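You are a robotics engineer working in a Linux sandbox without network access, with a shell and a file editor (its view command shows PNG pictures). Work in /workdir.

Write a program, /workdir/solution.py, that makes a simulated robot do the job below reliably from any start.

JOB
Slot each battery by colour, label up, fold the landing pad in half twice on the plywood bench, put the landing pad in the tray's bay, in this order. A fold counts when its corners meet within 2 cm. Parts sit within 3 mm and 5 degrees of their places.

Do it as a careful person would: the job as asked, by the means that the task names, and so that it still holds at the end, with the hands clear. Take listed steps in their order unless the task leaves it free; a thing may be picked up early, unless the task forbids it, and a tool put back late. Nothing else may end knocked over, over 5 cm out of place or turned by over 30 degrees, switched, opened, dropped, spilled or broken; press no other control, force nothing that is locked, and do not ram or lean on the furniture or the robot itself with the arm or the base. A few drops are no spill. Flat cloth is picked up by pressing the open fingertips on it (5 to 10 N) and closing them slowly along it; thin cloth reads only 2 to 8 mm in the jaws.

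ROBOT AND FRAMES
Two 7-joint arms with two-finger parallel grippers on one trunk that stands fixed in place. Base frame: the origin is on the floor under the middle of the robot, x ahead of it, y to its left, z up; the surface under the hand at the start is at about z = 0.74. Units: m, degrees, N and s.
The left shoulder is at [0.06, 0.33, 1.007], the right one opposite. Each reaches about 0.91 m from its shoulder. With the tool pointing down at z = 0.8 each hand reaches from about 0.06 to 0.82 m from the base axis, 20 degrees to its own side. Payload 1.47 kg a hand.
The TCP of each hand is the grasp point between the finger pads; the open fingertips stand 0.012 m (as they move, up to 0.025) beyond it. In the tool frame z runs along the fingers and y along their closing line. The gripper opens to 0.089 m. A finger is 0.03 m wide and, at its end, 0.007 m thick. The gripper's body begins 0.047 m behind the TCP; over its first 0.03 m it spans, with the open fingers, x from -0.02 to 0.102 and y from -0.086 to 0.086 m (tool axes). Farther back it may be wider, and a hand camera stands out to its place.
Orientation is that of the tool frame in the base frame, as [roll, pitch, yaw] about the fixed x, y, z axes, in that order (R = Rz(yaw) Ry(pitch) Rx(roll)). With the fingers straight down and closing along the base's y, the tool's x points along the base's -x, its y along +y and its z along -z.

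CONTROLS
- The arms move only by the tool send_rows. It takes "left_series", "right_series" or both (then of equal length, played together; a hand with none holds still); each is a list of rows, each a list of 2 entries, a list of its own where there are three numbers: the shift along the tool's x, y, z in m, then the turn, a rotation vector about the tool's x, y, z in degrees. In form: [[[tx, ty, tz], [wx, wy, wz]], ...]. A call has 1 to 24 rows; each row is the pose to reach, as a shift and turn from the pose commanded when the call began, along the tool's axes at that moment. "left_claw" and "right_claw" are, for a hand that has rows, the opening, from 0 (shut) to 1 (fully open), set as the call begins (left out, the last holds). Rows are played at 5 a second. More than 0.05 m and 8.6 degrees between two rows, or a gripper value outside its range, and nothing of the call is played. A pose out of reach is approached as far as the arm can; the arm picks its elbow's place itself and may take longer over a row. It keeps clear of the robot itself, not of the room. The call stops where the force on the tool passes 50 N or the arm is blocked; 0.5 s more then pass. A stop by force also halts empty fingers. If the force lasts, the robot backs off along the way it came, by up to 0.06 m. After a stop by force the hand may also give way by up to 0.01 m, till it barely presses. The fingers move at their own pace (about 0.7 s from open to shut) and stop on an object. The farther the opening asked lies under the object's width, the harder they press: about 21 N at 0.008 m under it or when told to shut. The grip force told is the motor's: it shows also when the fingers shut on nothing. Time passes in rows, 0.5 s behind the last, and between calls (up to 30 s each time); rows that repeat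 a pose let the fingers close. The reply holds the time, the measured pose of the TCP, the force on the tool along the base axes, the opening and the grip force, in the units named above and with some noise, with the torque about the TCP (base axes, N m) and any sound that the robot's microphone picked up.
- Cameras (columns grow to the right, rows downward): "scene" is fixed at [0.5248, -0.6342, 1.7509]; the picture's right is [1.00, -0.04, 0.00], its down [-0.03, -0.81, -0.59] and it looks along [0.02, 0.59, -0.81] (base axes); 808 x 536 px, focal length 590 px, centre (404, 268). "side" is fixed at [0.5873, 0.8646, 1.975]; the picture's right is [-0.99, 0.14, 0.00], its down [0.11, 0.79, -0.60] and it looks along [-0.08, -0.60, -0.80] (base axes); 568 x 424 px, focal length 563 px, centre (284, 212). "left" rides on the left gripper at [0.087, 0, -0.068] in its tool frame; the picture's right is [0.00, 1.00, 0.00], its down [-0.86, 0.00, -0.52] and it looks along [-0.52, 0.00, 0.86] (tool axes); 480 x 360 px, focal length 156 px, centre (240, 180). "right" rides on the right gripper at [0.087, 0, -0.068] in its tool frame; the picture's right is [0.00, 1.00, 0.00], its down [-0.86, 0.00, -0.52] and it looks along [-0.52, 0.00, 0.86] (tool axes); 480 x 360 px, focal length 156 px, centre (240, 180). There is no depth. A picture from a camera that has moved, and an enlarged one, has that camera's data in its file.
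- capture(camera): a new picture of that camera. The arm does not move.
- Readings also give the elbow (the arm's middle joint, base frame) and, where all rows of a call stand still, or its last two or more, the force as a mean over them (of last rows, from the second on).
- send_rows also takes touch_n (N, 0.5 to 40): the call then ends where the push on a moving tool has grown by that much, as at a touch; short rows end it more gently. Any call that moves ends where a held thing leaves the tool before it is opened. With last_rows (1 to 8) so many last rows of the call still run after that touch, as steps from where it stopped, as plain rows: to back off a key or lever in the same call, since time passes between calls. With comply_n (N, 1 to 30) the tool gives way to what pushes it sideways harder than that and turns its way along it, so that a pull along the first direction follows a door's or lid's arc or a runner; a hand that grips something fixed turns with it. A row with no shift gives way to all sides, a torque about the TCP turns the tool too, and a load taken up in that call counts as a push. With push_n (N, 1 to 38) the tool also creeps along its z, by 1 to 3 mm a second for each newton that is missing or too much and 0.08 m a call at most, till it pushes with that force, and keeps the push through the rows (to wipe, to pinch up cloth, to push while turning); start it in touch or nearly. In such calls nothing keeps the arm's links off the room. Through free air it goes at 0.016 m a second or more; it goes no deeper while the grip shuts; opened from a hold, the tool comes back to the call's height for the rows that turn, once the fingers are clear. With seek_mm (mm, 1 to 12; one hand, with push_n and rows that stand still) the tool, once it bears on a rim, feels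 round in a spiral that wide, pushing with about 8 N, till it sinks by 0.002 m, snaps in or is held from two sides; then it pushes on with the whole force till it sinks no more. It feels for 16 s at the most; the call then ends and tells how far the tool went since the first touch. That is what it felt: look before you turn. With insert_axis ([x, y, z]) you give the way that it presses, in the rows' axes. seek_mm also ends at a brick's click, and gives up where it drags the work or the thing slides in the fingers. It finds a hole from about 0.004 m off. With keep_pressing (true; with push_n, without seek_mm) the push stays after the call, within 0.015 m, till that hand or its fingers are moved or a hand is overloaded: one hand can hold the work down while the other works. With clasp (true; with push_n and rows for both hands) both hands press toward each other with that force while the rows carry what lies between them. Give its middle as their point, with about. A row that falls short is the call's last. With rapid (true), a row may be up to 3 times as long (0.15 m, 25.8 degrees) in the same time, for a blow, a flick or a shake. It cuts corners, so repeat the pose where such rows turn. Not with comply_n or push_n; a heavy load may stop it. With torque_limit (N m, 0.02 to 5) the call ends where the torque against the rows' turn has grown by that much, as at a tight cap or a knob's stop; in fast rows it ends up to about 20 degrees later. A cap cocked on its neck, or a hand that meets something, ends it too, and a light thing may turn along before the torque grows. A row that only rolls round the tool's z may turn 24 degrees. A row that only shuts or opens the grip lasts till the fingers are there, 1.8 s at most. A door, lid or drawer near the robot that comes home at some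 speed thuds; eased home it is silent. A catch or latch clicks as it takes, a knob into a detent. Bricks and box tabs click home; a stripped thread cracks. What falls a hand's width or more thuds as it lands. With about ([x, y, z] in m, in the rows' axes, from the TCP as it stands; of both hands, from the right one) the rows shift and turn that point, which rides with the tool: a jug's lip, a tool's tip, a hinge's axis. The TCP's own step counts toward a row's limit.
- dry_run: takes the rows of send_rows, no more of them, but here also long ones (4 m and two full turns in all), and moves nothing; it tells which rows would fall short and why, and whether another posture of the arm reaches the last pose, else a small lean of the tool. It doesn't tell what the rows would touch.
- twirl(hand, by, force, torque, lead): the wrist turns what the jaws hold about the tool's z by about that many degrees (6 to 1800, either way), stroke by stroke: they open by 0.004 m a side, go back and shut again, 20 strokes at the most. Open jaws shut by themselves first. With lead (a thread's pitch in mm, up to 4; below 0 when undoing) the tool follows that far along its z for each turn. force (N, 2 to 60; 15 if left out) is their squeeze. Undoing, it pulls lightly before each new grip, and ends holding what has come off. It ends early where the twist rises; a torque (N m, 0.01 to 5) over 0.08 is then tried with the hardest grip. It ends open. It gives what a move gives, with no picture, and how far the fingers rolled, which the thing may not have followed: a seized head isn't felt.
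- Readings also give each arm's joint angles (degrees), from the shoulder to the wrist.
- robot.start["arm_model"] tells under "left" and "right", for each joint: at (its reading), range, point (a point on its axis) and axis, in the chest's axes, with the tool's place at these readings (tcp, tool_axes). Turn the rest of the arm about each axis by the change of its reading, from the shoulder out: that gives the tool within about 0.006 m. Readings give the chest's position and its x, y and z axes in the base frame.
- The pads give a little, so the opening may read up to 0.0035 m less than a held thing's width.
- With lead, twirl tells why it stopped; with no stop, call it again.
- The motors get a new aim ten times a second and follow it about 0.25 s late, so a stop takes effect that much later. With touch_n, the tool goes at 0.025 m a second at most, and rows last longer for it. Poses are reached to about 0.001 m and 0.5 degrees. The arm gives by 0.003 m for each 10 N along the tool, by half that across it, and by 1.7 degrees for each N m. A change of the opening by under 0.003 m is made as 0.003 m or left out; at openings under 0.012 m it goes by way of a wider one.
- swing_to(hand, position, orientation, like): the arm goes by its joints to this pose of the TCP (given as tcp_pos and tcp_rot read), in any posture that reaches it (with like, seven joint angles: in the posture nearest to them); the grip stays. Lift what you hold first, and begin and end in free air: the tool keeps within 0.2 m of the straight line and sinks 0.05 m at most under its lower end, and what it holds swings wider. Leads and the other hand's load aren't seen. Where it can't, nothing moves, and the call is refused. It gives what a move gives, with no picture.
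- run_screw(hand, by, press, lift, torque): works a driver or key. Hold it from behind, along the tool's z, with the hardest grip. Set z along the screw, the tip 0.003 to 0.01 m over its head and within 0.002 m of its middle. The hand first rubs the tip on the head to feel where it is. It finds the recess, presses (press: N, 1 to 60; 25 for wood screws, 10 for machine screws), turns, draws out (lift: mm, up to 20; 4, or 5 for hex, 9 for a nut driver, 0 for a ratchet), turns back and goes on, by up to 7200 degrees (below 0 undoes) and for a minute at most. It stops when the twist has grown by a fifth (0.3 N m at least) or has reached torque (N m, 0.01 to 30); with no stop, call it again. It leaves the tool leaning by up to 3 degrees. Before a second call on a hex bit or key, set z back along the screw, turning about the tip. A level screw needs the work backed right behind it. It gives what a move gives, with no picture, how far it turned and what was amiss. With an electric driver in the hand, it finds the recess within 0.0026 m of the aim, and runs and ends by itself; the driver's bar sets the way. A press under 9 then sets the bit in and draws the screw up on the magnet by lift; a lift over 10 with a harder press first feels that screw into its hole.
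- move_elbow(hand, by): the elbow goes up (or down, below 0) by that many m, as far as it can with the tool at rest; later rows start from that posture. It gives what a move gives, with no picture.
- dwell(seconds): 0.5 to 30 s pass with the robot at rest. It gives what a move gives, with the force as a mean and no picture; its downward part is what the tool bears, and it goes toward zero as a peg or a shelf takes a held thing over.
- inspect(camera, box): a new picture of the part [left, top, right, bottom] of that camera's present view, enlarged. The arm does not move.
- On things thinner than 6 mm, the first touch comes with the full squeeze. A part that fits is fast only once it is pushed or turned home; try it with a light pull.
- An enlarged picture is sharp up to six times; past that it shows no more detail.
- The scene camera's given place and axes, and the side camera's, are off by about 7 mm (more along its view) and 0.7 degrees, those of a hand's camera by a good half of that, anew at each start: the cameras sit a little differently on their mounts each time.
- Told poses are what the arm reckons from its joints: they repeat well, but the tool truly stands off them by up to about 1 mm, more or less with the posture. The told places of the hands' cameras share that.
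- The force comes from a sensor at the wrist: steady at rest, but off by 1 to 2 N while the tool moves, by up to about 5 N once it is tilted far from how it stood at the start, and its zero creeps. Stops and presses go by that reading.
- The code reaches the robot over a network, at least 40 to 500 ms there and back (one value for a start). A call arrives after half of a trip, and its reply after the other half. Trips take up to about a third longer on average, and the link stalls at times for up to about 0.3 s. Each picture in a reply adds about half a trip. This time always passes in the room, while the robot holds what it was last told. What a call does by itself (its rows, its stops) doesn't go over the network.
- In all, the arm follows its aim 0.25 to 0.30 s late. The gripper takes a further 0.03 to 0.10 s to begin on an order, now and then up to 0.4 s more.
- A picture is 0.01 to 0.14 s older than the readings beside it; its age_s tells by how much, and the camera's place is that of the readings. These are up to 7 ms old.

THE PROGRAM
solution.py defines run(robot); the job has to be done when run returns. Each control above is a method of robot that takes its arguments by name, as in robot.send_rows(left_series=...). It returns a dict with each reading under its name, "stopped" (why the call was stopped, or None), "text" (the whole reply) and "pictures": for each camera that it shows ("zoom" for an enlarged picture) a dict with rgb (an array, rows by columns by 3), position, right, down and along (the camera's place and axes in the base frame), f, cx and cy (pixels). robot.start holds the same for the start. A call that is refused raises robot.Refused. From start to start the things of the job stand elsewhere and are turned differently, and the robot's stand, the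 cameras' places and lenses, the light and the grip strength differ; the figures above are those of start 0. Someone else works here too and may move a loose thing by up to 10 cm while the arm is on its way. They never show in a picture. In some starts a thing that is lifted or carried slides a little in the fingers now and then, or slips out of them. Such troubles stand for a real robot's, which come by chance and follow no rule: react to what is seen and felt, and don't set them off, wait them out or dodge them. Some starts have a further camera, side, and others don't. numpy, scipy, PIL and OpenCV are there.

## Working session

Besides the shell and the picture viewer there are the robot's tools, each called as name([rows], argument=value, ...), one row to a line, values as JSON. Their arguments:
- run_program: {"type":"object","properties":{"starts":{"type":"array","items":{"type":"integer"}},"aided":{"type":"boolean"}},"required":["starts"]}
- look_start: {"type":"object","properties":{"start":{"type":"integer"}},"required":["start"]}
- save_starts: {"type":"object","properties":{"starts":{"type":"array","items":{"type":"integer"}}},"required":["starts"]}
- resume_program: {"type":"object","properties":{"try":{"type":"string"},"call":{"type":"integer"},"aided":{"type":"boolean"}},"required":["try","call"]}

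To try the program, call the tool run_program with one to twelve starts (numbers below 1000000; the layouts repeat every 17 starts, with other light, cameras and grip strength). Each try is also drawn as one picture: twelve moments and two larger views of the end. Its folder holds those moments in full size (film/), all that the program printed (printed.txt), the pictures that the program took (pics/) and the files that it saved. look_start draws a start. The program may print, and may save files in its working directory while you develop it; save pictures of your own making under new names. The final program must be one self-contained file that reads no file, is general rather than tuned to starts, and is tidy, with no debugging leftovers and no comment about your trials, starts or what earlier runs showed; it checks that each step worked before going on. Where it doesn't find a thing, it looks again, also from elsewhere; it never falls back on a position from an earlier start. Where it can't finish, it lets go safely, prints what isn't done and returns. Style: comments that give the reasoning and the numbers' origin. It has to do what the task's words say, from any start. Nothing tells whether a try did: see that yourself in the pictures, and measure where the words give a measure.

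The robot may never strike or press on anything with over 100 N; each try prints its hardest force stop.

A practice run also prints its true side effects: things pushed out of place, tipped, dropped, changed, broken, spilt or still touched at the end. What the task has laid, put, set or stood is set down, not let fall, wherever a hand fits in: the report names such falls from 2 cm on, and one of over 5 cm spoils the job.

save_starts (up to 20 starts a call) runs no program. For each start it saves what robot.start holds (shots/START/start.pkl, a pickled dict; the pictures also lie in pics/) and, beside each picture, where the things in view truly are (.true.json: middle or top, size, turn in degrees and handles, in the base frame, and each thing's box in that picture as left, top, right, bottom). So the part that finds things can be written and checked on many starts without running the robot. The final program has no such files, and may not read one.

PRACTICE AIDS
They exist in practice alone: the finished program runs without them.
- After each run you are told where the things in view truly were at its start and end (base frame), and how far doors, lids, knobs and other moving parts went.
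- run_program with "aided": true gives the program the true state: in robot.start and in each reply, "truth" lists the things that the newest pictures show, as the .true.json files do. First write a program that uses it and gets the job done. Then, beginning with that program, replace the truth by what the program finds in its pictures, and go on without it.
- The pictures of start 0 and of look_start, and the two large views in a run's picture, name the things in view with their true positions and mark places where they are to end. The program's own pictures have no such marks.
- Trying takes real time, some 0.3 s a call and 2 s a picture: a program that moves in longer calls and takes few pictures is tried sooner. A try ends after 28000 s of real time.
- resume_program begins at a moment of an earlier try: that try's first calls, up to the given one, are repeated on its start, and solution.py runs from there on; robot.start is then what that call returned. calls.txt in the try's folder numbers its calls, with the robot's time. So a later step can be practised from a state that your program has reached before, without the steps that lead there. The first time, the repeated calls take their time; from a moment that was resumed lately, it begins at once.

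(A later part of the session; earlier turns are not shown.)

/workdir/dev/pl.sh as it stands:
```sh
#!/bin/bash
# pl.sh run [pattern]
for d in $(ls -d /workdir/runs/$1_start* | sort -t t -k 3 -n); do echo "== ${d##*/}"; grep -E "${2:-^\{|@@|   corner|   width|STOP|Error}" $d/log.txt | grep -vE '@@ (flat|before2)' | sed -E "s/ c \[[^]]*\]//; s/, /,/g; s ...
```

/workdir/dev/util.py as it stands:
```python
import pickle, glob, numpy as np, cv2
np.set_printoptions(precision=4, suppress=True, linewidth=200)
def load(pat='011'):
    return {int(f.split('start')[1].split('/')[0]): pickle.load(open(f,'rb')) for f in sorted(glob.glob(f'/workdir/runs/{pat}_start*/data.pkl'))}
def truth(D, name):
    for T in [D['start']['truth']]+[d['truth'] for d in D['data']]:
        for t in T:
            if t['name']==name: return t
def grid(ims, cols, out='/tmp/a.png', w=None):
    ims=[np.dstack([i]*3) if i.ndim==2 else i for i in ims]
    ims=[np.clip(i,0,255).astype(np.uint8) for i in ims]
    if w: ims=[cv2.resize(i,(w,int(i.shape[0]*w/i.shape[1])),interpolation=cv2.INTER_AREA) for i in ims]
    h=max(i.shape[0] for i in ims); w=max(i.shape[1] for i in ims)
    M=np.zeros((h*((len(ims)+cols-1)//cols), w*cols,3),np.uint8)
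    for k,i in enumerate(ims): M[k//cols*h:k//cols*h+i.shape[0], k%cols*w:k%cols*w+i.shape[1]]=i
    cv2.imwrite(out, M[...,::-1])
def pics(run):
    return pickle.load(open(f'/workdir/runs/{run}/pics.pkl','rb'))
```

run_program(starts=[1,4,5,6,9,10,14,16], aided=true)

```text
start 1: the program ran to its end; ended at 157 s after 103 calls; force stops 0; side effects: none; picture: runs/019_start1/film.png
truly, at the start (base frame, m): green flight pack middle [0.621, -0.187, 0.756], turned -103.0 degrees; pink flight pack middle [0.532, -0.118, 0.756], turned -58.0 degrees; white flight pack middle [0.527, -0.215, 0.756], turned -88.0 degrees; blue flight pack middle [0.633, -0.063, 0.756], turned -109.0 degrees; landing pad middle [0.607, 0.151, 0.741], its own corners [[0.469, 0.334, 0.741], [0.428, 0.01, 0.741], [0.757, -0.026, 0.741], [0.668, 0.167, 0.741]], 88% lying open; plywood bench top [0.625, -0.325, 0.74], turned -90.0 degrees; tray's bay top [0.714, -0.45, 0.744], turned -90.0 degrees; grey field tray middle [0.67, -0.45, 0.758], turned -90.0 degrees
truly, at the end (base frame, m): green flight pack middle [0.621, -0.187, 0.756], turned -103.0 degrees; pink flight pack middle [0.532, -0.118, 0.756], turned -58.0 degrees; white flight pack middle [0.527, -0.215, 0.756], turned -88.0 degrees; blue flight pack middle [0.633, -0.063, 0.756], turned -109.0 degrees; landing pad middle [0.714, -0.442, 0.75], its own corners [[0.634, -0.521, 0.771], [0.645, -0.519, 0.747], [0.64, -0.522, 0.745], [0.65, -0.522, 0.763]], 24% lying open; plywood bench top [0.625, -0.325, 0.74], turned -90.0 degrees; tray's bay top [0.714, -0.45, 0.744], turned -90.0 degrees; grey field tray middle [0.67, -0.45, 0.758], turned -90.0 degrees; white plug middle [0.698,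 0.495, 0.746], turned -90.0 degrees

start 4: the program ran to its end; ended at 179 s after 105 calls; force stops 0; side effects: none; picture: runs/019_start4/film.png
truly, at the start (base frame, m): green flight pack middle [0.646, -0.225, 0.756], turned -112.0 degrees; pink flight pack middle [0.568, -0.121, 0.756], turned -112.0 degrees; white flight pack middle [0.572, -0.218, 0.756], turned -120.0 degrees; blue flight pack middle [0.651, -0.054, 0.756], turned -75.0 degrees; landing pad middle [0.671, 0.148, 0.741], its own corners [[0.517, 0.318, 0.741], [0.507, -0.009, 0.741], [0.837, -0.014, 0.741], [0.73, 0.169, 0.741]], 88% lying open; plywood bench top [0.625, -0.325, 0.74], turned -90.0 degrees; tray's bay top [0.714, -0.45, 0.744], turned -90.0 degrees; grey field tray middle [0.67, -0.45, 0.758], turned -90.0 degrees
truly, at the end (base frame, m): green flight pack middle [0.646, -0.225, 0.756], turned -112.0 degrees; pink flight pack middle [0.568, -0.121, 0.756], turned -112.0 degrees; white flight pack middle [0.572, -0.218, 0.756], turned -120.0 degrees; blue flight pack middle [0.651, -0.054, 0.756], turned -75.0 degrees; landing pad middle [0.711, -0.459, 0.758], its own corners [[0.625, -0.527, 0.767], [0.631, -0.519, 0.749], [0.632, -0.517, 0.748], [0.638, -0.526, 0.763]], 20% lying open; plywood bench top [0.625, -0.325, 0.74], turned -90.0 degrees; tray's bay top [0.714, -0.45, 0.744], turned -90.0 degrees; grey field tray middle [0.67, -0.45, 0.758], turned -90.0 degrees; white lead middle [0.6, 0.535, 0.742]; yellow lead middle [0.6, 0.68, 0.742]; white plug middle [0.698, 0.495, 0.746], turned -90.0 degrees

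start 5: the program ran to its end; ended at 148 s after 102 calls; force stops 0; side effects: none; picture: runs/019_start5/film.png
truly, at the start (base frame, m): green flight pack middle [0.632, -0.166, 0.756], turned -82.0 degrees; pink flight pack middle [0.542, -0.04, 0.756], turned -106.0 degrees; white flight pack middle [0.557, -0.144, 0.756], turned -87.0 degrees; blue flight pack middle [0.64, -0.029, 0.756], turned -72.0 degrees; landing pad middle [0.617, 0.171, 0.741], its own corners [[0.452, 0.332, 0.741], [0.462, 0.005, 0.741], [0.792, 0.02, 0.741], [0.674, 0.196, 0.741]], 89% lying open; plywood bench top [0.625, -0.275, 0.74], turned -90.0 degrees; tray's bay top [0.714, -0.4, 0.744], turned -90.0 degrees; grey field tray middle [0.67, -0.4, 0.758], turned -90.0 degrees
truly, at the end (base frame, m): green flight pack middle [0.632, -0.166, 0.756], turned -82.0 degrees; pink flight pack middle [0.542, -0.04, 0.756], turned -106.0 degrees; white flight pack middle [0.557, -0.144, 0.756], turned -87.0 degrees; blue flight pack middle [0.64, -0.029, 0.756], turned -72.0 degrees; landing pad middle [0.717, -0.436, 0.758], its own corners [[0.72, -0.434, 0.744], [0.681, -0.397, 0.745], [0.644, -0.506, 0.745], [0.656, -0.484, 0.754]], 25% lying open; plywood bench top [0.625, -0.275, 0.74], turned -90.0 degrees; tray's bay top [0.714, -0.4, 0.744], turned -90.0 degrees; grey field tray middle [0.67, -0.4, 0.758], turned -90.0 degrees; white lead middle [0.6, 0.585, 0.742]; white plug middle [0.698, 0.545, 0.746], turned -90.0 degrees; yellow lead middle [0.6, 0.73, 0.742]

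start 6: the program ran to its end; ended at 162 s after 109 calls; force stops 0; side effects: none; picture: runs/019_start6/film.png
truly, at the start (base frame, m): green flight pack middle [0.635, -0.203, 0.756], turned -100.0 degrees; pink flight pack middle [0.571, -0.061, 0.756], turned -113.0 degrees; white flight pack middle [0.563, -0.204, 0.756], turned -72.0 degrees; blue flight pack middle [0.666, -0.069, 0.756], turned -88.0 degrees; landing pad middle [0.719, 0.181, 0.741], its own corners [[0.604, 0.38, 0.741], [0.525, 0.063, 0.741], [0.847, -0.012, 0.741], [0.782, 0.19, 0.741]], 89% lying open; plywood bench top [0.625, -0.325, 0.74], turned -90.0 degrees; tray's bay top [0.714, -0.45, 0.744], turned -90.0 degrees; grey field tray middle [0.67, -0.45, 0.758], turned -90.0 degrees
truly, at the end (base frame, m): green flight pack middle [0.635, -0.203, 0.756], turned -100.0 degrees; pink flight pack middle [0.571, -0.061, 0.756], turned -113.0 degrees; white flight pack middle [0.563, -0.204, 0.756], turned -72.0 degrees; blue flight pack middle [0.666, -0.069, 0.756], turned -88.0 degrees; landing pad middle [0.717, -0.425, 0.75], its own corners [[0.634, -0.51, 0.761], [0.641, -0.508, 0.745], [0.643, -0.502, 0.745], [0.644, -0.497, 0.752]], 24% lying open; plywood bench top [0.625, -0.325, 0.74], turned -90.0 degrees; tray's bay top [0.714, -0.45, 0.744], turned -90.0 degrees; grey field tray middle [0.67, -0.45, 0.758], turned -90.0 degrees; white lead middle [0.6, 0.535, 0.742]; yellow lead middle [0.6, 0.68, 0.742]; white plug middle [0.698, 0.495, 0.746], turned -90.0 degrees

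start 9: the program ran to its end; ended at 168 s after 103 calls; force stops 0; side effects: none; picture: runs/019_start9/film.png
truly, at the start (base frame, m): green flight pack middle [0.628, -0.166, 0.756], turned -98.0 degrees; pink flight pack middle [0.574, -0.06, 0.756], turned -69.0 degrees; white flight pack middle [0.532, -0.152, 0.756], turned -82.0 degrees; blue flight pack middle [0.639, -0.023, 0.756], turned -81.0 degrees; landing pad middle [0.697, 0.206, 0.741], its own corners [[0.58, 0.404, 0.741], [0.503, 0.086, 0.741], [0.825, 0.014, 0.741], [0.759, 0.215, 0.741]], 88% lying open; plywood bench top [0.625, -0.275, 0.74], turned -90.0 degrees; tray's bay top [0.714, -0.4, 0.744], turned -90.0 degrees; grey field tray middle [0.67, -0.4, 0.758], turned -90.0 degrees
truly, at the end (base frame, m): green flight pack middle [0.628, -0.166, 0.756], turned -98.0 degrees; pink flight pack middle [0.574, -0.06, 0.756], turned -69.0 degrees; white flight pack middle [0.532, -0.152, 0.756], turned -82.0 degrees; blue flight pack middle [0.639, -0.023, 0.756], turned -81.0 degrees; landing pad middle [0.714, -0.401, 0.756], its own corners [[0.628, -0.47, 0.766], [0.631, -0.455, 0.745], [0.634, -0.462, 0.749], [0.641, -0.472, 0.753]], 21% lying open; plywood bench top [0.625, -0.275, 0.74], turned -90.0 degrees; tray's bay top [0.714, -0.4, 0.744], turned -90.0 degrees; grey field tray middle [0.67, -0.4, 0.758], turned -90.0 degrees; white lead middle [0.6, 0.585, 0.742]; white plug middle [0.698, 0.545, 0.746], turned -90.0 degrees

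start 10: the program ran to its end; ended at 233 s after 115 calls; force stops 0; side effects: none; picture: runs/019_start10/film.png
truly, at the start (base frame, m): green flight pack middle [0.656, -0.137, 0.756], turned -112.0 degrees; pink flight pack middle [0.53, -0.078, 0.756], turned -102.0 degrees; white flight pack middle [0.553, -0.178, 0.756], turned -111.0 degrees; blue flight pack middle [0.66, -0.048, 0.756], turned -76.0 degrees; landing pad middle [0.682, 0.2, 0.741], its own corners [[0.487, 0.322, 0.741], [0.566, 0.004, 0.741], [0.885, 0.089, 0.741], [0.733, 0.237, 0.741]], 89% lying open; plywood bench top [0.625, -0.275, 0.74], turned -90.0 degrees; tray's bay top [0.714, -0.4, 0.744], turned -90.0 degrees; grey field tray middle [0.67, -0.4, 0.758], turned -90.0 degrees
truly, at the end (base frame, m): green flight pack middle [0.656, -0.137, 0.756], turned -112.0 degrees; pink flight pack middle [0.53, -0.078, 0.756], turned -102.0 degrees; white flight pack middle [0.553, -0.178, 0.756], turned -111.0 degrees; blue flight pack middle [0.66, -0.048, 0.756], turned -76.0 degrees; landing pad middle [0.727, -0.397, 0.753], its own corners [[0.635, -0.471, 0.753], [0.649, -0.472, 0.745], [0.648, -0.467, 0.745], [0.642, -0.452, 0.752]], 23% lying open; plywood bench top [0.625, -0.275, 0.74], turned -90.0 degrees; tray's bay top [0.714, -0.4, 0.744], turned -90.0 degrees; grey field tray middle [0.67, -0.4, 0.758], turned -90.0 degrees; white lead middle [0.6, 0.585, 0.742]; white plug middle [0.698, 0.545, 0.746], turned -90.0 degrees; yellow lead middle [0.6, 0.73, 0.742]

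start 14: the program ran to its end; ended at 162 s after 102 calls; force stops 0; side effects: none; picture: runs/019_start14/film.png
truly, at the start (base frame, m): green flight pack middle [0.667, -0.139, 0.756], turned -65.0 degrees; pink flight pack middle [0.577, -0.002, 0.756], turned -84.0 degrees; white flight pack middle [0.567, -0.124, 0.756], turned -118.0 degrees; blue flight pack middle [0.652, -0.018, 0.756], turned -95.0 degrees; landing pad middle [0.6, 0.225, 0.741], its own corners [[0.468, 0.414, 0.741], [0.416, 0.091, 0.741], [0.743, 0.043, 0.741], [0.661, 0.239, 0.741]], 88% lying open; plywood bench top [0.625, -0.275, 0.74], turned -90.0 degrees; tray's bay top [0.714, -0.4, 0.744], turned -90.0 degrees; grey field tray middle [0.67, -0.4, 0.758], turned -90.0 degrees
truly, at the end (base frame, m): green flight pack middle [0.667, -0.139, 0.756], turned -65.0 degrees; pink flight pack middle [0.577, -0.002, 0.756], turned -84.0 degrees; white flight pack middle [0.567, -0.124, 0.756], turned -118.0 degrees; blue flight pack middle [0.652, -0.018, 0.756], turned -95.0 degrees; landing pad middle [0.711, -0.426, 0.758], its own corners [[0.685, -0.501, 0.745], [0.732, -0.421, 0.745], [0.632, -0.509, 0.745], [0.634, -0.39, 0.745]], 28% lying open; plywood bench top [0.625, -0.275, 0.74], turned -90.0 degrees; tray's bay top [0.714, -0.4, 0.744], turned -90.0 degrees; grey field tray middle [0.67, -0.4, 0.758], turned -90.0 degrees; white lead middle [0.6, 0.585, 0.742]; white plug middle [0.698, 0.545, 0.746], turned -90.0 degrees; yellow lead middle [0.6, 0.73, 0.742]

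start 16: the program ran to its end; ended at 201 s after 106 calls; force stops 0; side effects: none; picture: runs/019_start16/film.png
truly, at the start (base frame, m): green flight pack middle [0.624, -0.235, 0.756], turned -59.0 degrees; pink flight pack middle [0.532, -0.066, 0.756], turned -104.0 degrees; white flight pack middle [0.52, -0.178, 0.756], turned -109.0 degrees; blue flight pack middle [0.669, -0.097, 0.756], turned -101.0 degrees; landing pad middle [0.601, 0.171, 0.741], its own corners [[0.435, 0.331, 0.741], [0.447, 0.003, 0.741], [0.777, 0.021, 0.741], [0.658, 0.197, 0.741]], 88% lying open; plywood bench top [0.625, -0.325, 0.74], turned -90.0 degrees; tray's bay top [0.714, -0.45, 0.744], turned -90.0 degrees; grey field tray middle [0.67, -0.45, 0.758], turned -90.0 degrees
truly, at the end (base frame, m): green flight pack middle [0.624, -0.235, 0.756], turned -59.0 degrees; pink flight pack middle [0.532, -0.066, 0.756], turned -104.0 degrees; white flight pack middle [0.52, -0.178, 0.756], turned -109.0 degrees; blue flight pack middle [0.669, -0.097, 0.756], turned -101.0 degrees; landing pad middle [0.711, -0.462, 0.758], its own corners [[0.613, -0.525, 0.751], [0.616, -0.513, 0.751], [0.618, -0.507, 0.75], [0.631, -0.521, 0.758]], 21% lying open; plywood bench top [0.625, -0.325, 0.74], turned -90.0 degrees; tray's bay top [0.714, -0.45, 0.744], turned -90.0 degrees; grey field tray middle [0.67, -0.45, 0.758], turned -90.0 degrees; white lead middle [0.6, 0.535, 0.742]; yellow lead middle [0.6, 0.68, 0.742]; white plug middle [0.698, 0.495, 0.746], turned -90.0 degrees; white plug middle [0.698, 0.575, 0.746], turned -90.0 degrees
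```

```bash
cd /workdir; dev/pl.sh 019 '^\{|@@ (fold|hang3|stow)|   width|STOP|Error'; python - <<'E'
import sys,glob; sys.path.insert(0,'dev')
from util import *
ims=[]
for s in (1,4,5,6,9,10,14,16):
    P=pics(f'019_start{s}'); ks=[k for k in sorted(P) if 'after2' in P[k]['where']][-1:]+[max(P)]
    for k in ks:
        im=cv2.resize(P[k]['pic']['rgb'],(360,270),interpolation=cv2.INTER_AREA); cv2.putText(im,f'{s} #{k}',(3,14),0,0.45,(0,255,255)); ims.append(im)
grid(ims,4)
E
```

```text
== 019_start1
{}
   widths 0.0024 0.002
@@ fold1 [[346,308,741],[365,-24,742],[346,-30,741],[349,309,741]] open 0.51 top 0.756 d03,d12 3 20 max 339
   width 0.004
@@ fold2 [[346,-31,758],[362,-19,742],[344,-24,741],[357,-30,754]] open 0.25 top 0.76 d03,d12 12 19 max 26
   width 0.0068
@@ hang3 [[358,13,801],[368,35,811],[360,36,802],[376,7,807]] open 0.09 top 0.966 d03,d12 20 12 max 33
@@ stowed [[634,-521,771],[645,-519,747],[640,-522,745],[650,-522,763]] open 0.24 top 0.776 d03,d12 18 6 max 27
== 019_start4
{out2: 0.009,land2: 0.035,stow: corner}
   widths 0.0019 0.0019
@@ fold1 [[348,326,746],[359,-7,742],[344,-7,741],[349,326,741]] open 0.5 top 0.755 d03,d12 5 15 max 333
   width 0.0045
@@ fold2 [[339,-14,753],[345,-7,741],[344,-5,741],[356,-16,756]] open 0.25 top 0.758 d03,d12 17 2 max 22
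   width 0.004
@@ hang3 [[432,81,1056],[434,82,1040],[435,85,1040],[442,88,1051]] open 0.12 top 1.061 d03,d12 13 3 max 17
@@ stowed [[625,-527,767],[631,-519,749],[632,-517,748],[638,-526,763]] open 0.2 top 0.784 d03,d12 14 2 max 23
== 019_start5
{w3: 0.045}
   widths 0.0024 0.0024
@@ fold1 [[352,348,745],[352,15,742],[346,14,741],[349,348,741]] open 0.5 top 0.756 d03,d12 5 6 max 334
   width 0.0043
@@ fold2 [[342,10,751],[347,18,742],[346,17,741],[349,12,750]] open 0.26 top 0.779 d03,d12 7 2 max 13
   width 0.0088
@@ hang3 [[388,66,741],[377,75,741],[356,73,782],[399,32,808]] open 0.11 top 0.965 d03,d12 76 46 max 83
@@ stowed [[720,-434,744],[681,-397,745],[644,-506,745],[656,-484,754]] open 0.25 top 0.793 d03,d12 82 115 max 115
== 019_start6
{w2: 0.035,out2: 0.005,land2: 0.034,w3: 0.07}
   widths 0.002 0.0025
@@ fold1 [[353,317,741],[357,-18,743],[350,-18,741],[352,316,741]] open 0.5 top 0.756 d03,d12 1 7 max 335
   width 0.0031
@@ fold2 [[354,-21,769],[351,-17,741],[350,-15,741],[409,43,745]] open 0.26 top 0.774 d03,d12 88 2 max 88
   width 0.0045
@@ hang3 [[355,-2,806],[358,26,807],[367,26,803],[366,-11,823]] open 0.09 top 0.96 d03,d12 22 10 max 42
@@ stowed [[634,-510,761],[641,-508,745],[643,-502,745],[644,-497,752]] open 0.24 top 0.784 d03,d12 19 6 max 20
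== 019_start9
{stow: corner,w3: 0.06,in3: 0.018}
   widths 0.0024 0.002
@@ fold1 [[350,351,741],[354,16,743],[347,16,741],[348,350,741]] open 0.5 top 0.756 d03,d12 2 7 max 335
   width 0.0041
@@ fold2 [[345,13,762],[347,16,741],[346,18,741],[356,9,753]] open 0.26 top 0.762 d03,d12 15 2 max 22
   width 0.0048
@@ hang3 [[431,106,1051],[432,108,1033],[437,110,1038],[436,107,1041]] open 0.11 top 1.057 d03,d12 11 7 max 18
@@ stowed [[628,-470,766],[631,-455,745],[634,-462,749],[641,-472,753]] open 0.21 top 0.782 d03,d12 18 9 max 26
== 019_start10
{out2: 0.004,xm3: -0.02}
   widths 0.002 0.002
@@ fold1 [[349,326,741],[359,-4,742],[348,-14,741],[353,325,741]] open 0.49 top 0.756 d03,d12 4 15 max 340
   width 0.0024
@@ fold2 [[360,-15,764],[359,-4,742],[347,-12,741],[401,77,743]] open 0.26 top 0.764 d03,d12 103 14 max 104
   width 0.0035
@@ hang3 [[350,-5,809],[357,42,804],[358,43,795],[349,1,832]] open 0.1 top 0.964 d03,d12 24 9 max 57
@@ stowed [[635,-471,753],[649,-472,745],[648,-467,745],[642,-452,752]] open 0.23 top 0.778 d03,d12 20 5 max 22
== 019_start14
{w2: 0.03,out2: 0.005,land2: 0.03,xm3: 0.02}
   widths 0.0021 0.0023
@@ fold1 [[348,377,741],[352,44,742],[342,44,741],[350,378,741]] open 0.5 top 0.755 d03,d12 2 10 max 334
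   width 0.0021
@@ fold2 [[345,40,755],[343,44,741],[342,47,741],[295,223,741]] open 0.32 top 0.769 d03,d12 190 3 max 190
   width 0.0023
@@ hang3 [[390,92,750],[387,104,741],[359,149,762],[350,127,862]] open 0.11 top 0.958 d03,d12 124 57 max 129
@@ stowed [[685,-501,745],[732,-421,745],[632,-509,745],[634,-390,745]] open 0.28 top 0.796 d03,d12 122 133 max 133
== 019_start16
{stow: corner,w3: 0.089,in3: 0.03}
   widths 0.002 0.0024
@@ fold1 [[350,312,742],[356,-22,742],[344,-22,741],[350,312,741]] open 0.5 top 0.756 d03,d12 1 12 max 334
   width 0.0048
@@ fold2 [[347,-26,754],[348,-21,741],[346,-20,741],[355,-20,750]] open 0.26 top 0.759 d03,d12 11 2 max 14
   width 0.0044
@@ hang3 [[437,64,1056],[438,71,1052],[439,70,1045],[453,81,1066]] open 0.11 top 1.069 d03,d12 25 7 max 28
@@ stowed [[613,-525,751],[616,-513,751],[618,-507,750],[631,-521,758]] open 0.21 top 0.784 d03,d12 20 6 max 21
```

View /tmp/a.png

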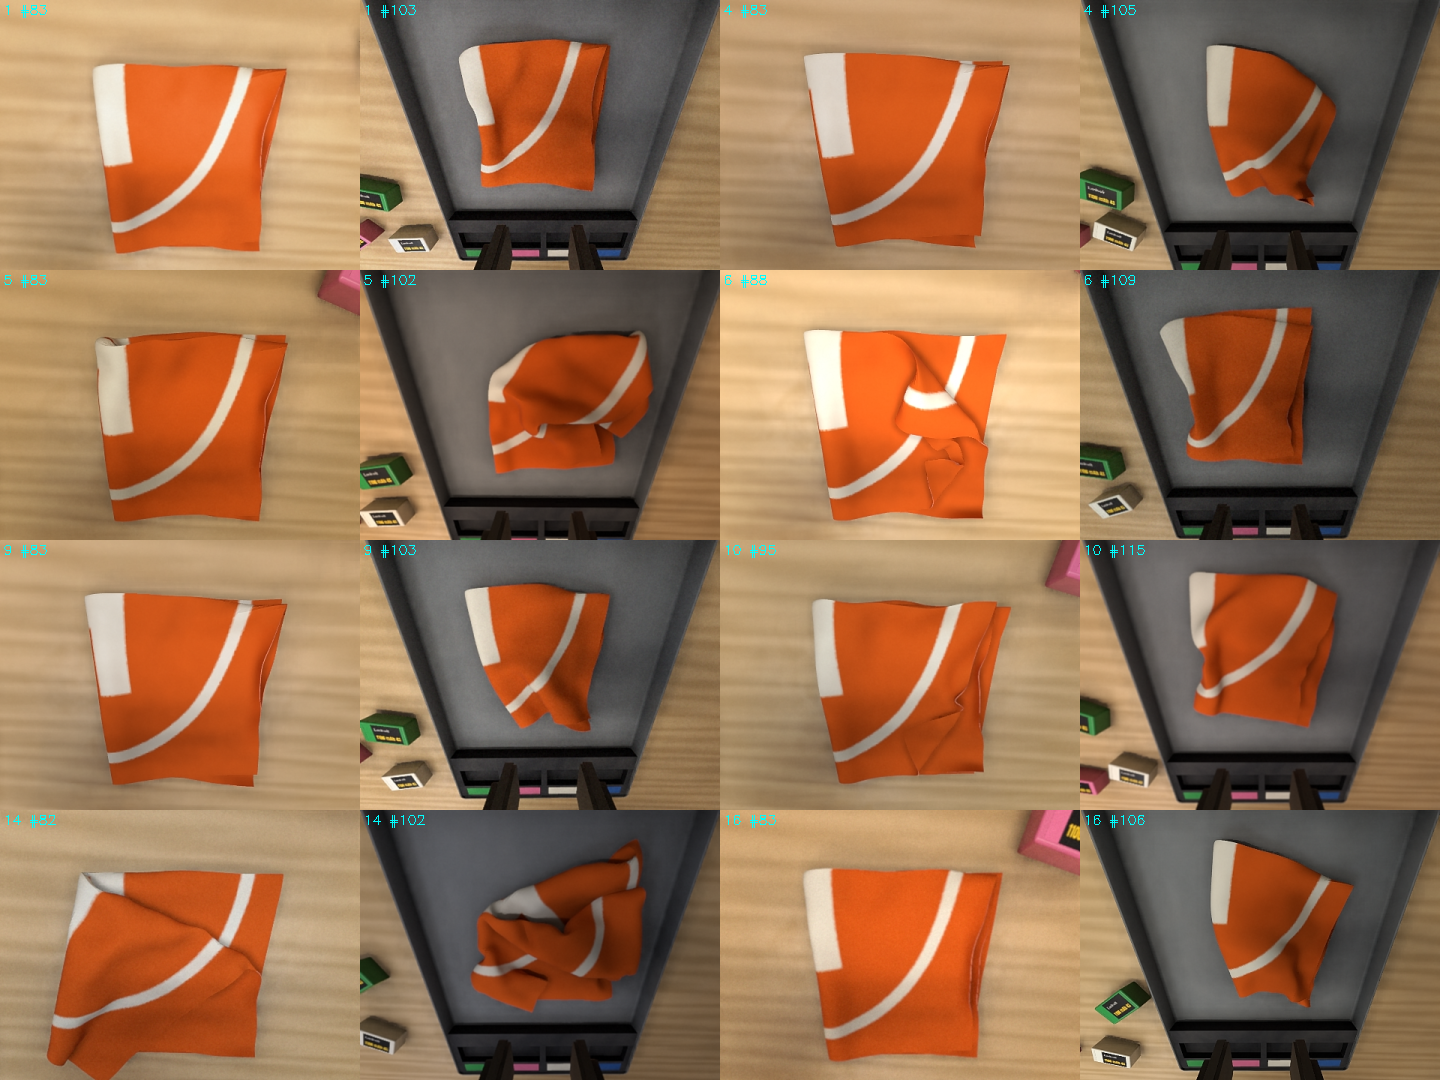

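```bash
cd /workdir && cat build.sh && wc -l src/*.py dev/*.py && cat src/a_head.py src/b_vision.py
```

```text
#!/bin/bash
# build.sh final | dev [extra.py...]
cd /workdir
if [ "$1" = final ]; then cat src/*.py > solution.py; else shift; cat src/*.py "$@" dev/wrap.py dev/trace.py > solution.py; fi
cd /tmp && python -c "import sys; sys.path.insert(0,'/workdir'); import solution"
   41 src/a_head.py
  230 src/b_vision.py
  178 src/c_arms.py
  294 src/d_packs.py
    8 src/f_main.py
  162 dev/base.py
   26 dev/e1.py
   27 dev/e2.py
   17 dev/e3.py
   23 dev/e4.py
   14 dev/e5.py
   24 dev/e6.py
   28 dev/e7.py
   10 dev/last.py
   14 dev/mont.py
  245 dev/p0.py
    9 dev/show.py
   23 dev/trace.py
   18 dev/util.py
   52 dev/v0.py
   43 dev/wrap.py
   85 dev/x1.py
   17 dev/x2.py
   35 dev/x3.py
 1623 total
"""Slot the flight packs by colour, fold the landing pad twice, lay it in the tray's bay.

Lengths are in m and angles in degrees, in the base frame. All places come from the two hand
cameras; the constants are sizes of the things and of the robot.
"""
from collections import namedtuple
from itertools import product

import cv2
import numpy as np
from scipy.ndimage import gaussian_filter1d
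from scipy.optimize import least_squares
from scipy.spatial.transform import Rotation

# The robot, from its data sheet.
BENCH = 0.74
SHOULDER = {"left": np.array([0.06, 0.33]), "right": np.array([0.06, -0.33])}
SIDE = {"left": 1, "right": -1}
FULL_OPENING = 0.089
CAMERA_ON_TOOL = np.array([0.087, 0.0, -0.068])
TOOL_DOWN = Rotation.from_euler("xyz", [180, 0, 180], degrees=True)
TIP = 0.025      # nearly shut fingertips stand this far beyond the TCP
WRIST = 0.247    # from the TCP back to the wrist's middle
REACH = 0.69     # from a shoulder, tool straight down at the bench, less 2 cm to spare

# The things, as measured in plan views.
PACK = np.array([0.062, 0.034, 0.033])
LABEL_OFFSET = 0.0056                       # from the pack's middle, along it
FOAM = BENCH + 0.030                        # top of the foam, on which the colour strips lie
POCKET_FLOOR = BENCH + 0.016
BAY_FLOOR = BENCH + 0.004
TRAY_RIM = BENCH + 0.036
SLOT_Y = 0.074 * np.array([1.5, 0.5, -0.5, -1.5])
POCKET_X = 0.031                            # tray frame: origin amid the strips, x to the bay
TRAY_X, TRAY_Y = (-0.016, 0.344), (-0.155, 0.155)


class Unfinished(Exception):
    """A step that could not be made to work."""


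# ---------------------------------------------------------------- pictures

def axes_of(pose):
    """Rows x, y, z of a flat thing whose pose is (x, y, z, yaw, pitch)."""
    return Rotation.from_euler("ZY", pose[3:5], degrees=True).as_matrix().T


def point_on(pose, x, y=0.0, z=0.0):
    return pose[:3] + np.array([x, y, z]) @ axes_of(pose)


def wrapped(angle, period=360.0):
    return (angle + period / 2) % period - period / 2


class View:
    """A picture with its camera, corrected by the mount's error (shift, rotation vector)."""

    def __init__(self, picture, mount, gains):
        self.rgb = picture["rgb"].astype(np.float32) * np.float32(gains)
        self.f = picture["f"]
        self.centre = np.array([picture["cx"], picture["cy"]]) - 0.5
        self.told_place = np.array(picture["position"])
        self.told_axes = np.array([picture[name] for name in ("right", "down", "along")])
        self.remount(mount)

    def remount(self, mount):
        self.mount = mount
        self.place = self.told_place + mount[:3] @ self.told_axes
        self.axes = Rotation.from_rotvec(-mount[3:], degrees=True).as_matrix() @ self.told_axes
        return self

    def project(self, points):
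        d = (points - self.place) @ self.axes.T
        return self.centre + self.f * d[..., :2] / np.maximum(d[..., 2:], 1e-3)

    def on_plane(self, pixels, origin, normal):
        rays = (pixels - self.centre) / self.f @ self.axes[:2] + self.axes[2]
        return self.place + rays * ((origin - self.place) @ normal / (rays @ normal))[..., None]

    def sample(self, points):
        """Colours at a 2-D array of points; NaN outside the picture."""
        uv = self.project(points).astype(np.float32)
        return cv2.remap(self.rgb, uv[..., 0], uv[..., 1], cv2.INTER_LINEAR,
                         borderValue=(np.nan,) * 3)

    def plan(self, pose, xs, ys, cell):
        """The colours and the points of a grid laid in the plane of a pose."""
        x, y = (np.arange(lo + cell / 2, hi, cell) for lo, hi in (xs, ys))
        axes = axes_of(pose)
        points = pose[:3] + x[:, None, None] * axes[0] + y[None, :, None] * axes[1]
        return self.sample(points), points

    def colour(self, pose, xs, ys):
        rgb = self.plan(pose, xs, ys, 0.001)[0].reshape(-1, 3)
        rgb = rgb[np.isfinite(rgb[:, 0])]
        return np.median(rgb, axis=0) if len(rgb) else np.ones(3)


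def chroma(rgb):
    """Colour apart from brightness: (0, 0) for grey."""
    r, g, b = np.moveaxis(np.log(np.maximum(rgb, 4.0)), -1, 0)
    return np.stack([r - g, b - g], axis=-1)


def paint(rgb):
    """High on white, pink, green and blue, even in shadow; low on black and on yellow print."""
    r, g, b = np.moveaxis(rgb, -1, 0)
    return b + 2 * np.abs(r - 1.2 * g + 0.2 * b) + np.maximum(b - g, 0)


def wood_gains(view):
    """Channel gains that give the bench, the commonest bright thing in view, plywood's colour."""
    rgb = view.plan(np.array([0, 0, BENCH, 0, 0]), (0.3, 0.95), (-0.7, 0.5), 0.005)[0]
    rgb = rgb[np.isfinite(rgb[..., 0])]
    rgb = rgb[rgb[:, 1] > 0.75 * np.percentile(rgb[:, 1], 75)]
    return np.array([190.0, 155.0, 110.0]) / np.median(rgb, axis=0)


def slopes(image, faint):
    """Gradients scaled to unit length, so that glare and shadow don't matter, unless faint."""
    image = cv2.GaussianBlur(image, (0, 0), 0.6)
    g = np.nan_to_num(np.dstack(np.gradient(image)))
    return (g / np.sqrt((g ** 2).sum(axis=2, keepdims=True) + faint ** 2)).astype(np.float32)


class Mark:
    """A flat pattern of known size: rectangles on a plain ground, each (x0, x1, y0, y1, shade).

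    All of them make the template by which it is found; the sides of the first few, which are
    sharp, then give its pose to a fraction of a millimetre.
    """

    def __init__(self, ground, rectangles, sharp):
        self.ground, self.rectangles = ground, rectangles
        self.darker = ground[4] > rectangles[0][4]
        points, normals = [], []
        for x0, x1, y0, y1, _ in rectangles[:sharp]:
            for t in np.linspace(0.15, 0.85, 4):
                x, y = x0 + t * (x1 - x0), y0 + t * (y1 - y0)
                points += [(x0, y, 0), (x1, y, 0), (x, y0, 0), (x, y1, 0)]
                normals += [(-1, 0, 0), (1, 0, 0), (0, -1, 0), (0, 1, 0)]
        self.points, self.normals = np.array(points), np.array(normals, float)

    def template(self, cell):
        x0, x1, y0, y1, shade = self.ground
        x, y = (np.arange(lo + cell / 2, hi, cell) for lo, hi in ((x0, x1), (y0, y1)))
        image = np.full((len(x), len(y)), shade, np.float32)
        for a, b, c, d, tone in self.rectangles:
            cover = np.outer(*(np.clip(np.minimum(t - lo, hi - t) / cell + 0.5, 0, 1)
                               for t, lo, hi in ((x, a, b), (y, c, d))))
            image += cover * (tone - image)
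        g = np.dstack(np.gradient(image))
        return (g / np.linalg.norm(g, axis=2).sum()).astype(np.float32)

    def search(self, view, middle, radius, heights, yaws, cell=0.001, least=0.58):
        """Level poses, best first, at which the picture's slopes agree with the template's."""
        template, (x0, x1, y0, y1, _) = self.template(cell), self.ground
        found = []
        for z, yaw in product(heights, yaws):
            pose = np.r_[middle[:2], z, yaw, 0.0]
            rgb, points = view.plan(pose, (x0 - radius, x1 + radius),
                                    (y0 - radius, y1 + radius), cell)
            # The strongest channel is high for every paint, blue too, and low for black.
            score = cv2.matchTemplate(slopes(rgb.max(axis=2), 4.0), template, cv2.TM_CCORR)
            peaks = (score > least) & (score == cv2.dilate(score, np.ones((9, 9))))
            corner = np.array([x0 + cell / 2, y0 + cell / 2, 0]) @ axes_of(pose)
            found += [(score[i, j], np.r_[points[i, j] - corner, yaw, 0.0])
                      for i, j in np.argwhere(peaks)]
        return [pose for _, pose in sorted(found, key=lambda hit: -hit[0])]

    def edges(self, view, pose, reach, cone=90):
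        """Pixels of the steepest step within reach of each edge point, and which are real.

        Only points within cone degrees of straight below the camera count.
        """
        axes = axes_of(pose)
        points, normals = pose[:3] + self.points @ axes, self.normals @ axes
        across = np.linspace(-1.3, 1.3, 53) * reach
        lines = points[:, None] + across[None, :, None] * normals[:, None]
        along = np.cross(normals, axes[2])[:, None]
        profile = paint(np.mean([view.sample(lines + t * along)
                                 for t in np.linspace(-0.002, 0.002, 7)], axis=0))
        rays = view.place - points
        steep = rays[:, 2] > np.cos(np.radians(cone)) * np.linalg.norm(rays, axis=1)
        inside = np.isfinite(profile).all(axis=1) & steep
        profile = np.nan_to_num(profile) * (1 if self.darker else -1)
        slope = gaussian_filter1d(profile, 2.0, axis=1, order=1)
        row, best = np.arange(len(points)), slope[:, 6:-6].argmax(axis=1) + 6
        a, b, c = (slope[row, best + k] for k in (-1, 0, 1))
        between = np.clip(0.5 * (a - c) / np.minimum(a - 2 * b + c, -1e-6), -1, 1)
        shift = across[best] + between * (across[1] - across[0])
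        step = profile[row, best + 6] - profile[row, best - 6]
        return view.project(points + shift[:, None] * normals), inside & (step > 8)

    def solve(self, sightings, pose, free):
        """Least squares over the free ones of the pose's 5 and the mount's 6 numbers.

        Returns the pose, the mount, and how many edge points fit to 0.5 mm.
        """
        unit = np.r_[[0.004] * 3, 4.0, 4.0, [0.004] * 3, [0.4] * 3]
        first = np.r_[pose, sightings[0][0].mount]

        def state(step):
            x = first.copy()
            x[free] += step * unit[free]
            return x

        def misfit(step):
            x = state(step)
            axes, errors = axes_of(x), []
            for view, pixels, real in sightings:
                seen = (view.remount(x[5:]).on_plane(pixels, x[:3], axes[2]) - x[:3]) @ axes.T
                errors.append(((seen - self.points) * self.normals).sum(axis=1)[real])
            # The mount's error is about one unit in each number, which serves as its prior.
            return np.r_[np.concatenate(errors) / 0.00025, x[5:] / unit[5:], 0.1 * step]

        step = np.zeros(len(free))
        for loss in ("soft_l1", "cauchy"):
            step = least_squares(misfit, step, loss=loss).x
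        x = state(step)
        return x[:5], x[5:], int((np.abs(misfit(step)[:-6 - len(free)]) < 2).sum())

    def fit(self, view, pose, free=(0, 1, 3), reaches=(0.0025, 0.002, 0.0015), cone=90):
        """The refined pose, the number of edge points that bear it out, and those points."""
        for reach in reaches:
            sighting = (view, *self.edges(view, pose, reach, cone))
            pose, _, support = self.solve([sighting], pose, list(free))
        return pose, support, sighting


# Four bright strips on black foam; a black label with a line of yellow print on a bright pack.
STRIPS = Mark((-0.013, 0.06, -0.148, 0.148, 0.0),
              [(-0.0081, 0.0081, y - 0.0291, y + 0.0291, 1.0) for y in SLOT_Y], sharp=4)
YELLOW_PRINT = (-0.0166, 0.0166, -0.009, -0.0023)
LABEL = Mark((-0.035, 0.024, -0.0165, 0.0165, 1.0),
             [(-0.01923, 0.01923, -0.01382, 0.01382, 0.0), YELLOW_PRINT + (0.8,),
              (-0.0166, 0.0035, 0.004, 0.008, 0.4)], sharp=1)

Pack = namedtuple("Pack", "label slot")


def middle_of(label):
    """The middle of a pack's top, from its label's pose."""
    return point_on(label, -LABEL_OFFSET)


def slot_for(rgb, strip_chromas):
    """The strip that has this colour. Glare pales a colour but keeps its hue."""
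    c = chroma(rgb)
    errors = [np.linalg.norm(c - s * np.clip(c @ s / (s @ s + 1e-9), 0.3, 1.6))
              for s in strip_chromas]
    return int(np.argmin(errors))


def packs_in(view, middle, radius, strip_chromas, floors=(BENCH,)):
    """The packs that lie label up on one of the floors, within radius of a point."""
    packs = []
    for label in LABEL.search(view, middle, radius, np.add(floors, PACK[2]), range(0, 360, 8)):
        if any(np.linalg.norm(label[:2] - pack.label[:2]) < 0.03 for pack in packs):
            continue
        ink, black = (view.plan(label, YELLOW_PRINT[:2], ys, 0.001)[0].mean(axis=(0, 1))
                      for ys in (YELLOW_PRINT[2:], (0.0, 0.012)))
        body = view.colour(label, (-0.032, -0.022), (-0.012, 0.012))
        ink_yellow, black_yellow = (rgb[:2].min() - rgb[2] for rgb in (ink, black))
        if ink_yellow > black_yellow + 20 and black_yellow < 15 and black.max() < 0.8 * body.max():
            packs.append(Pack(label, slot_for(body, strip_chromas)))
    return packs
```

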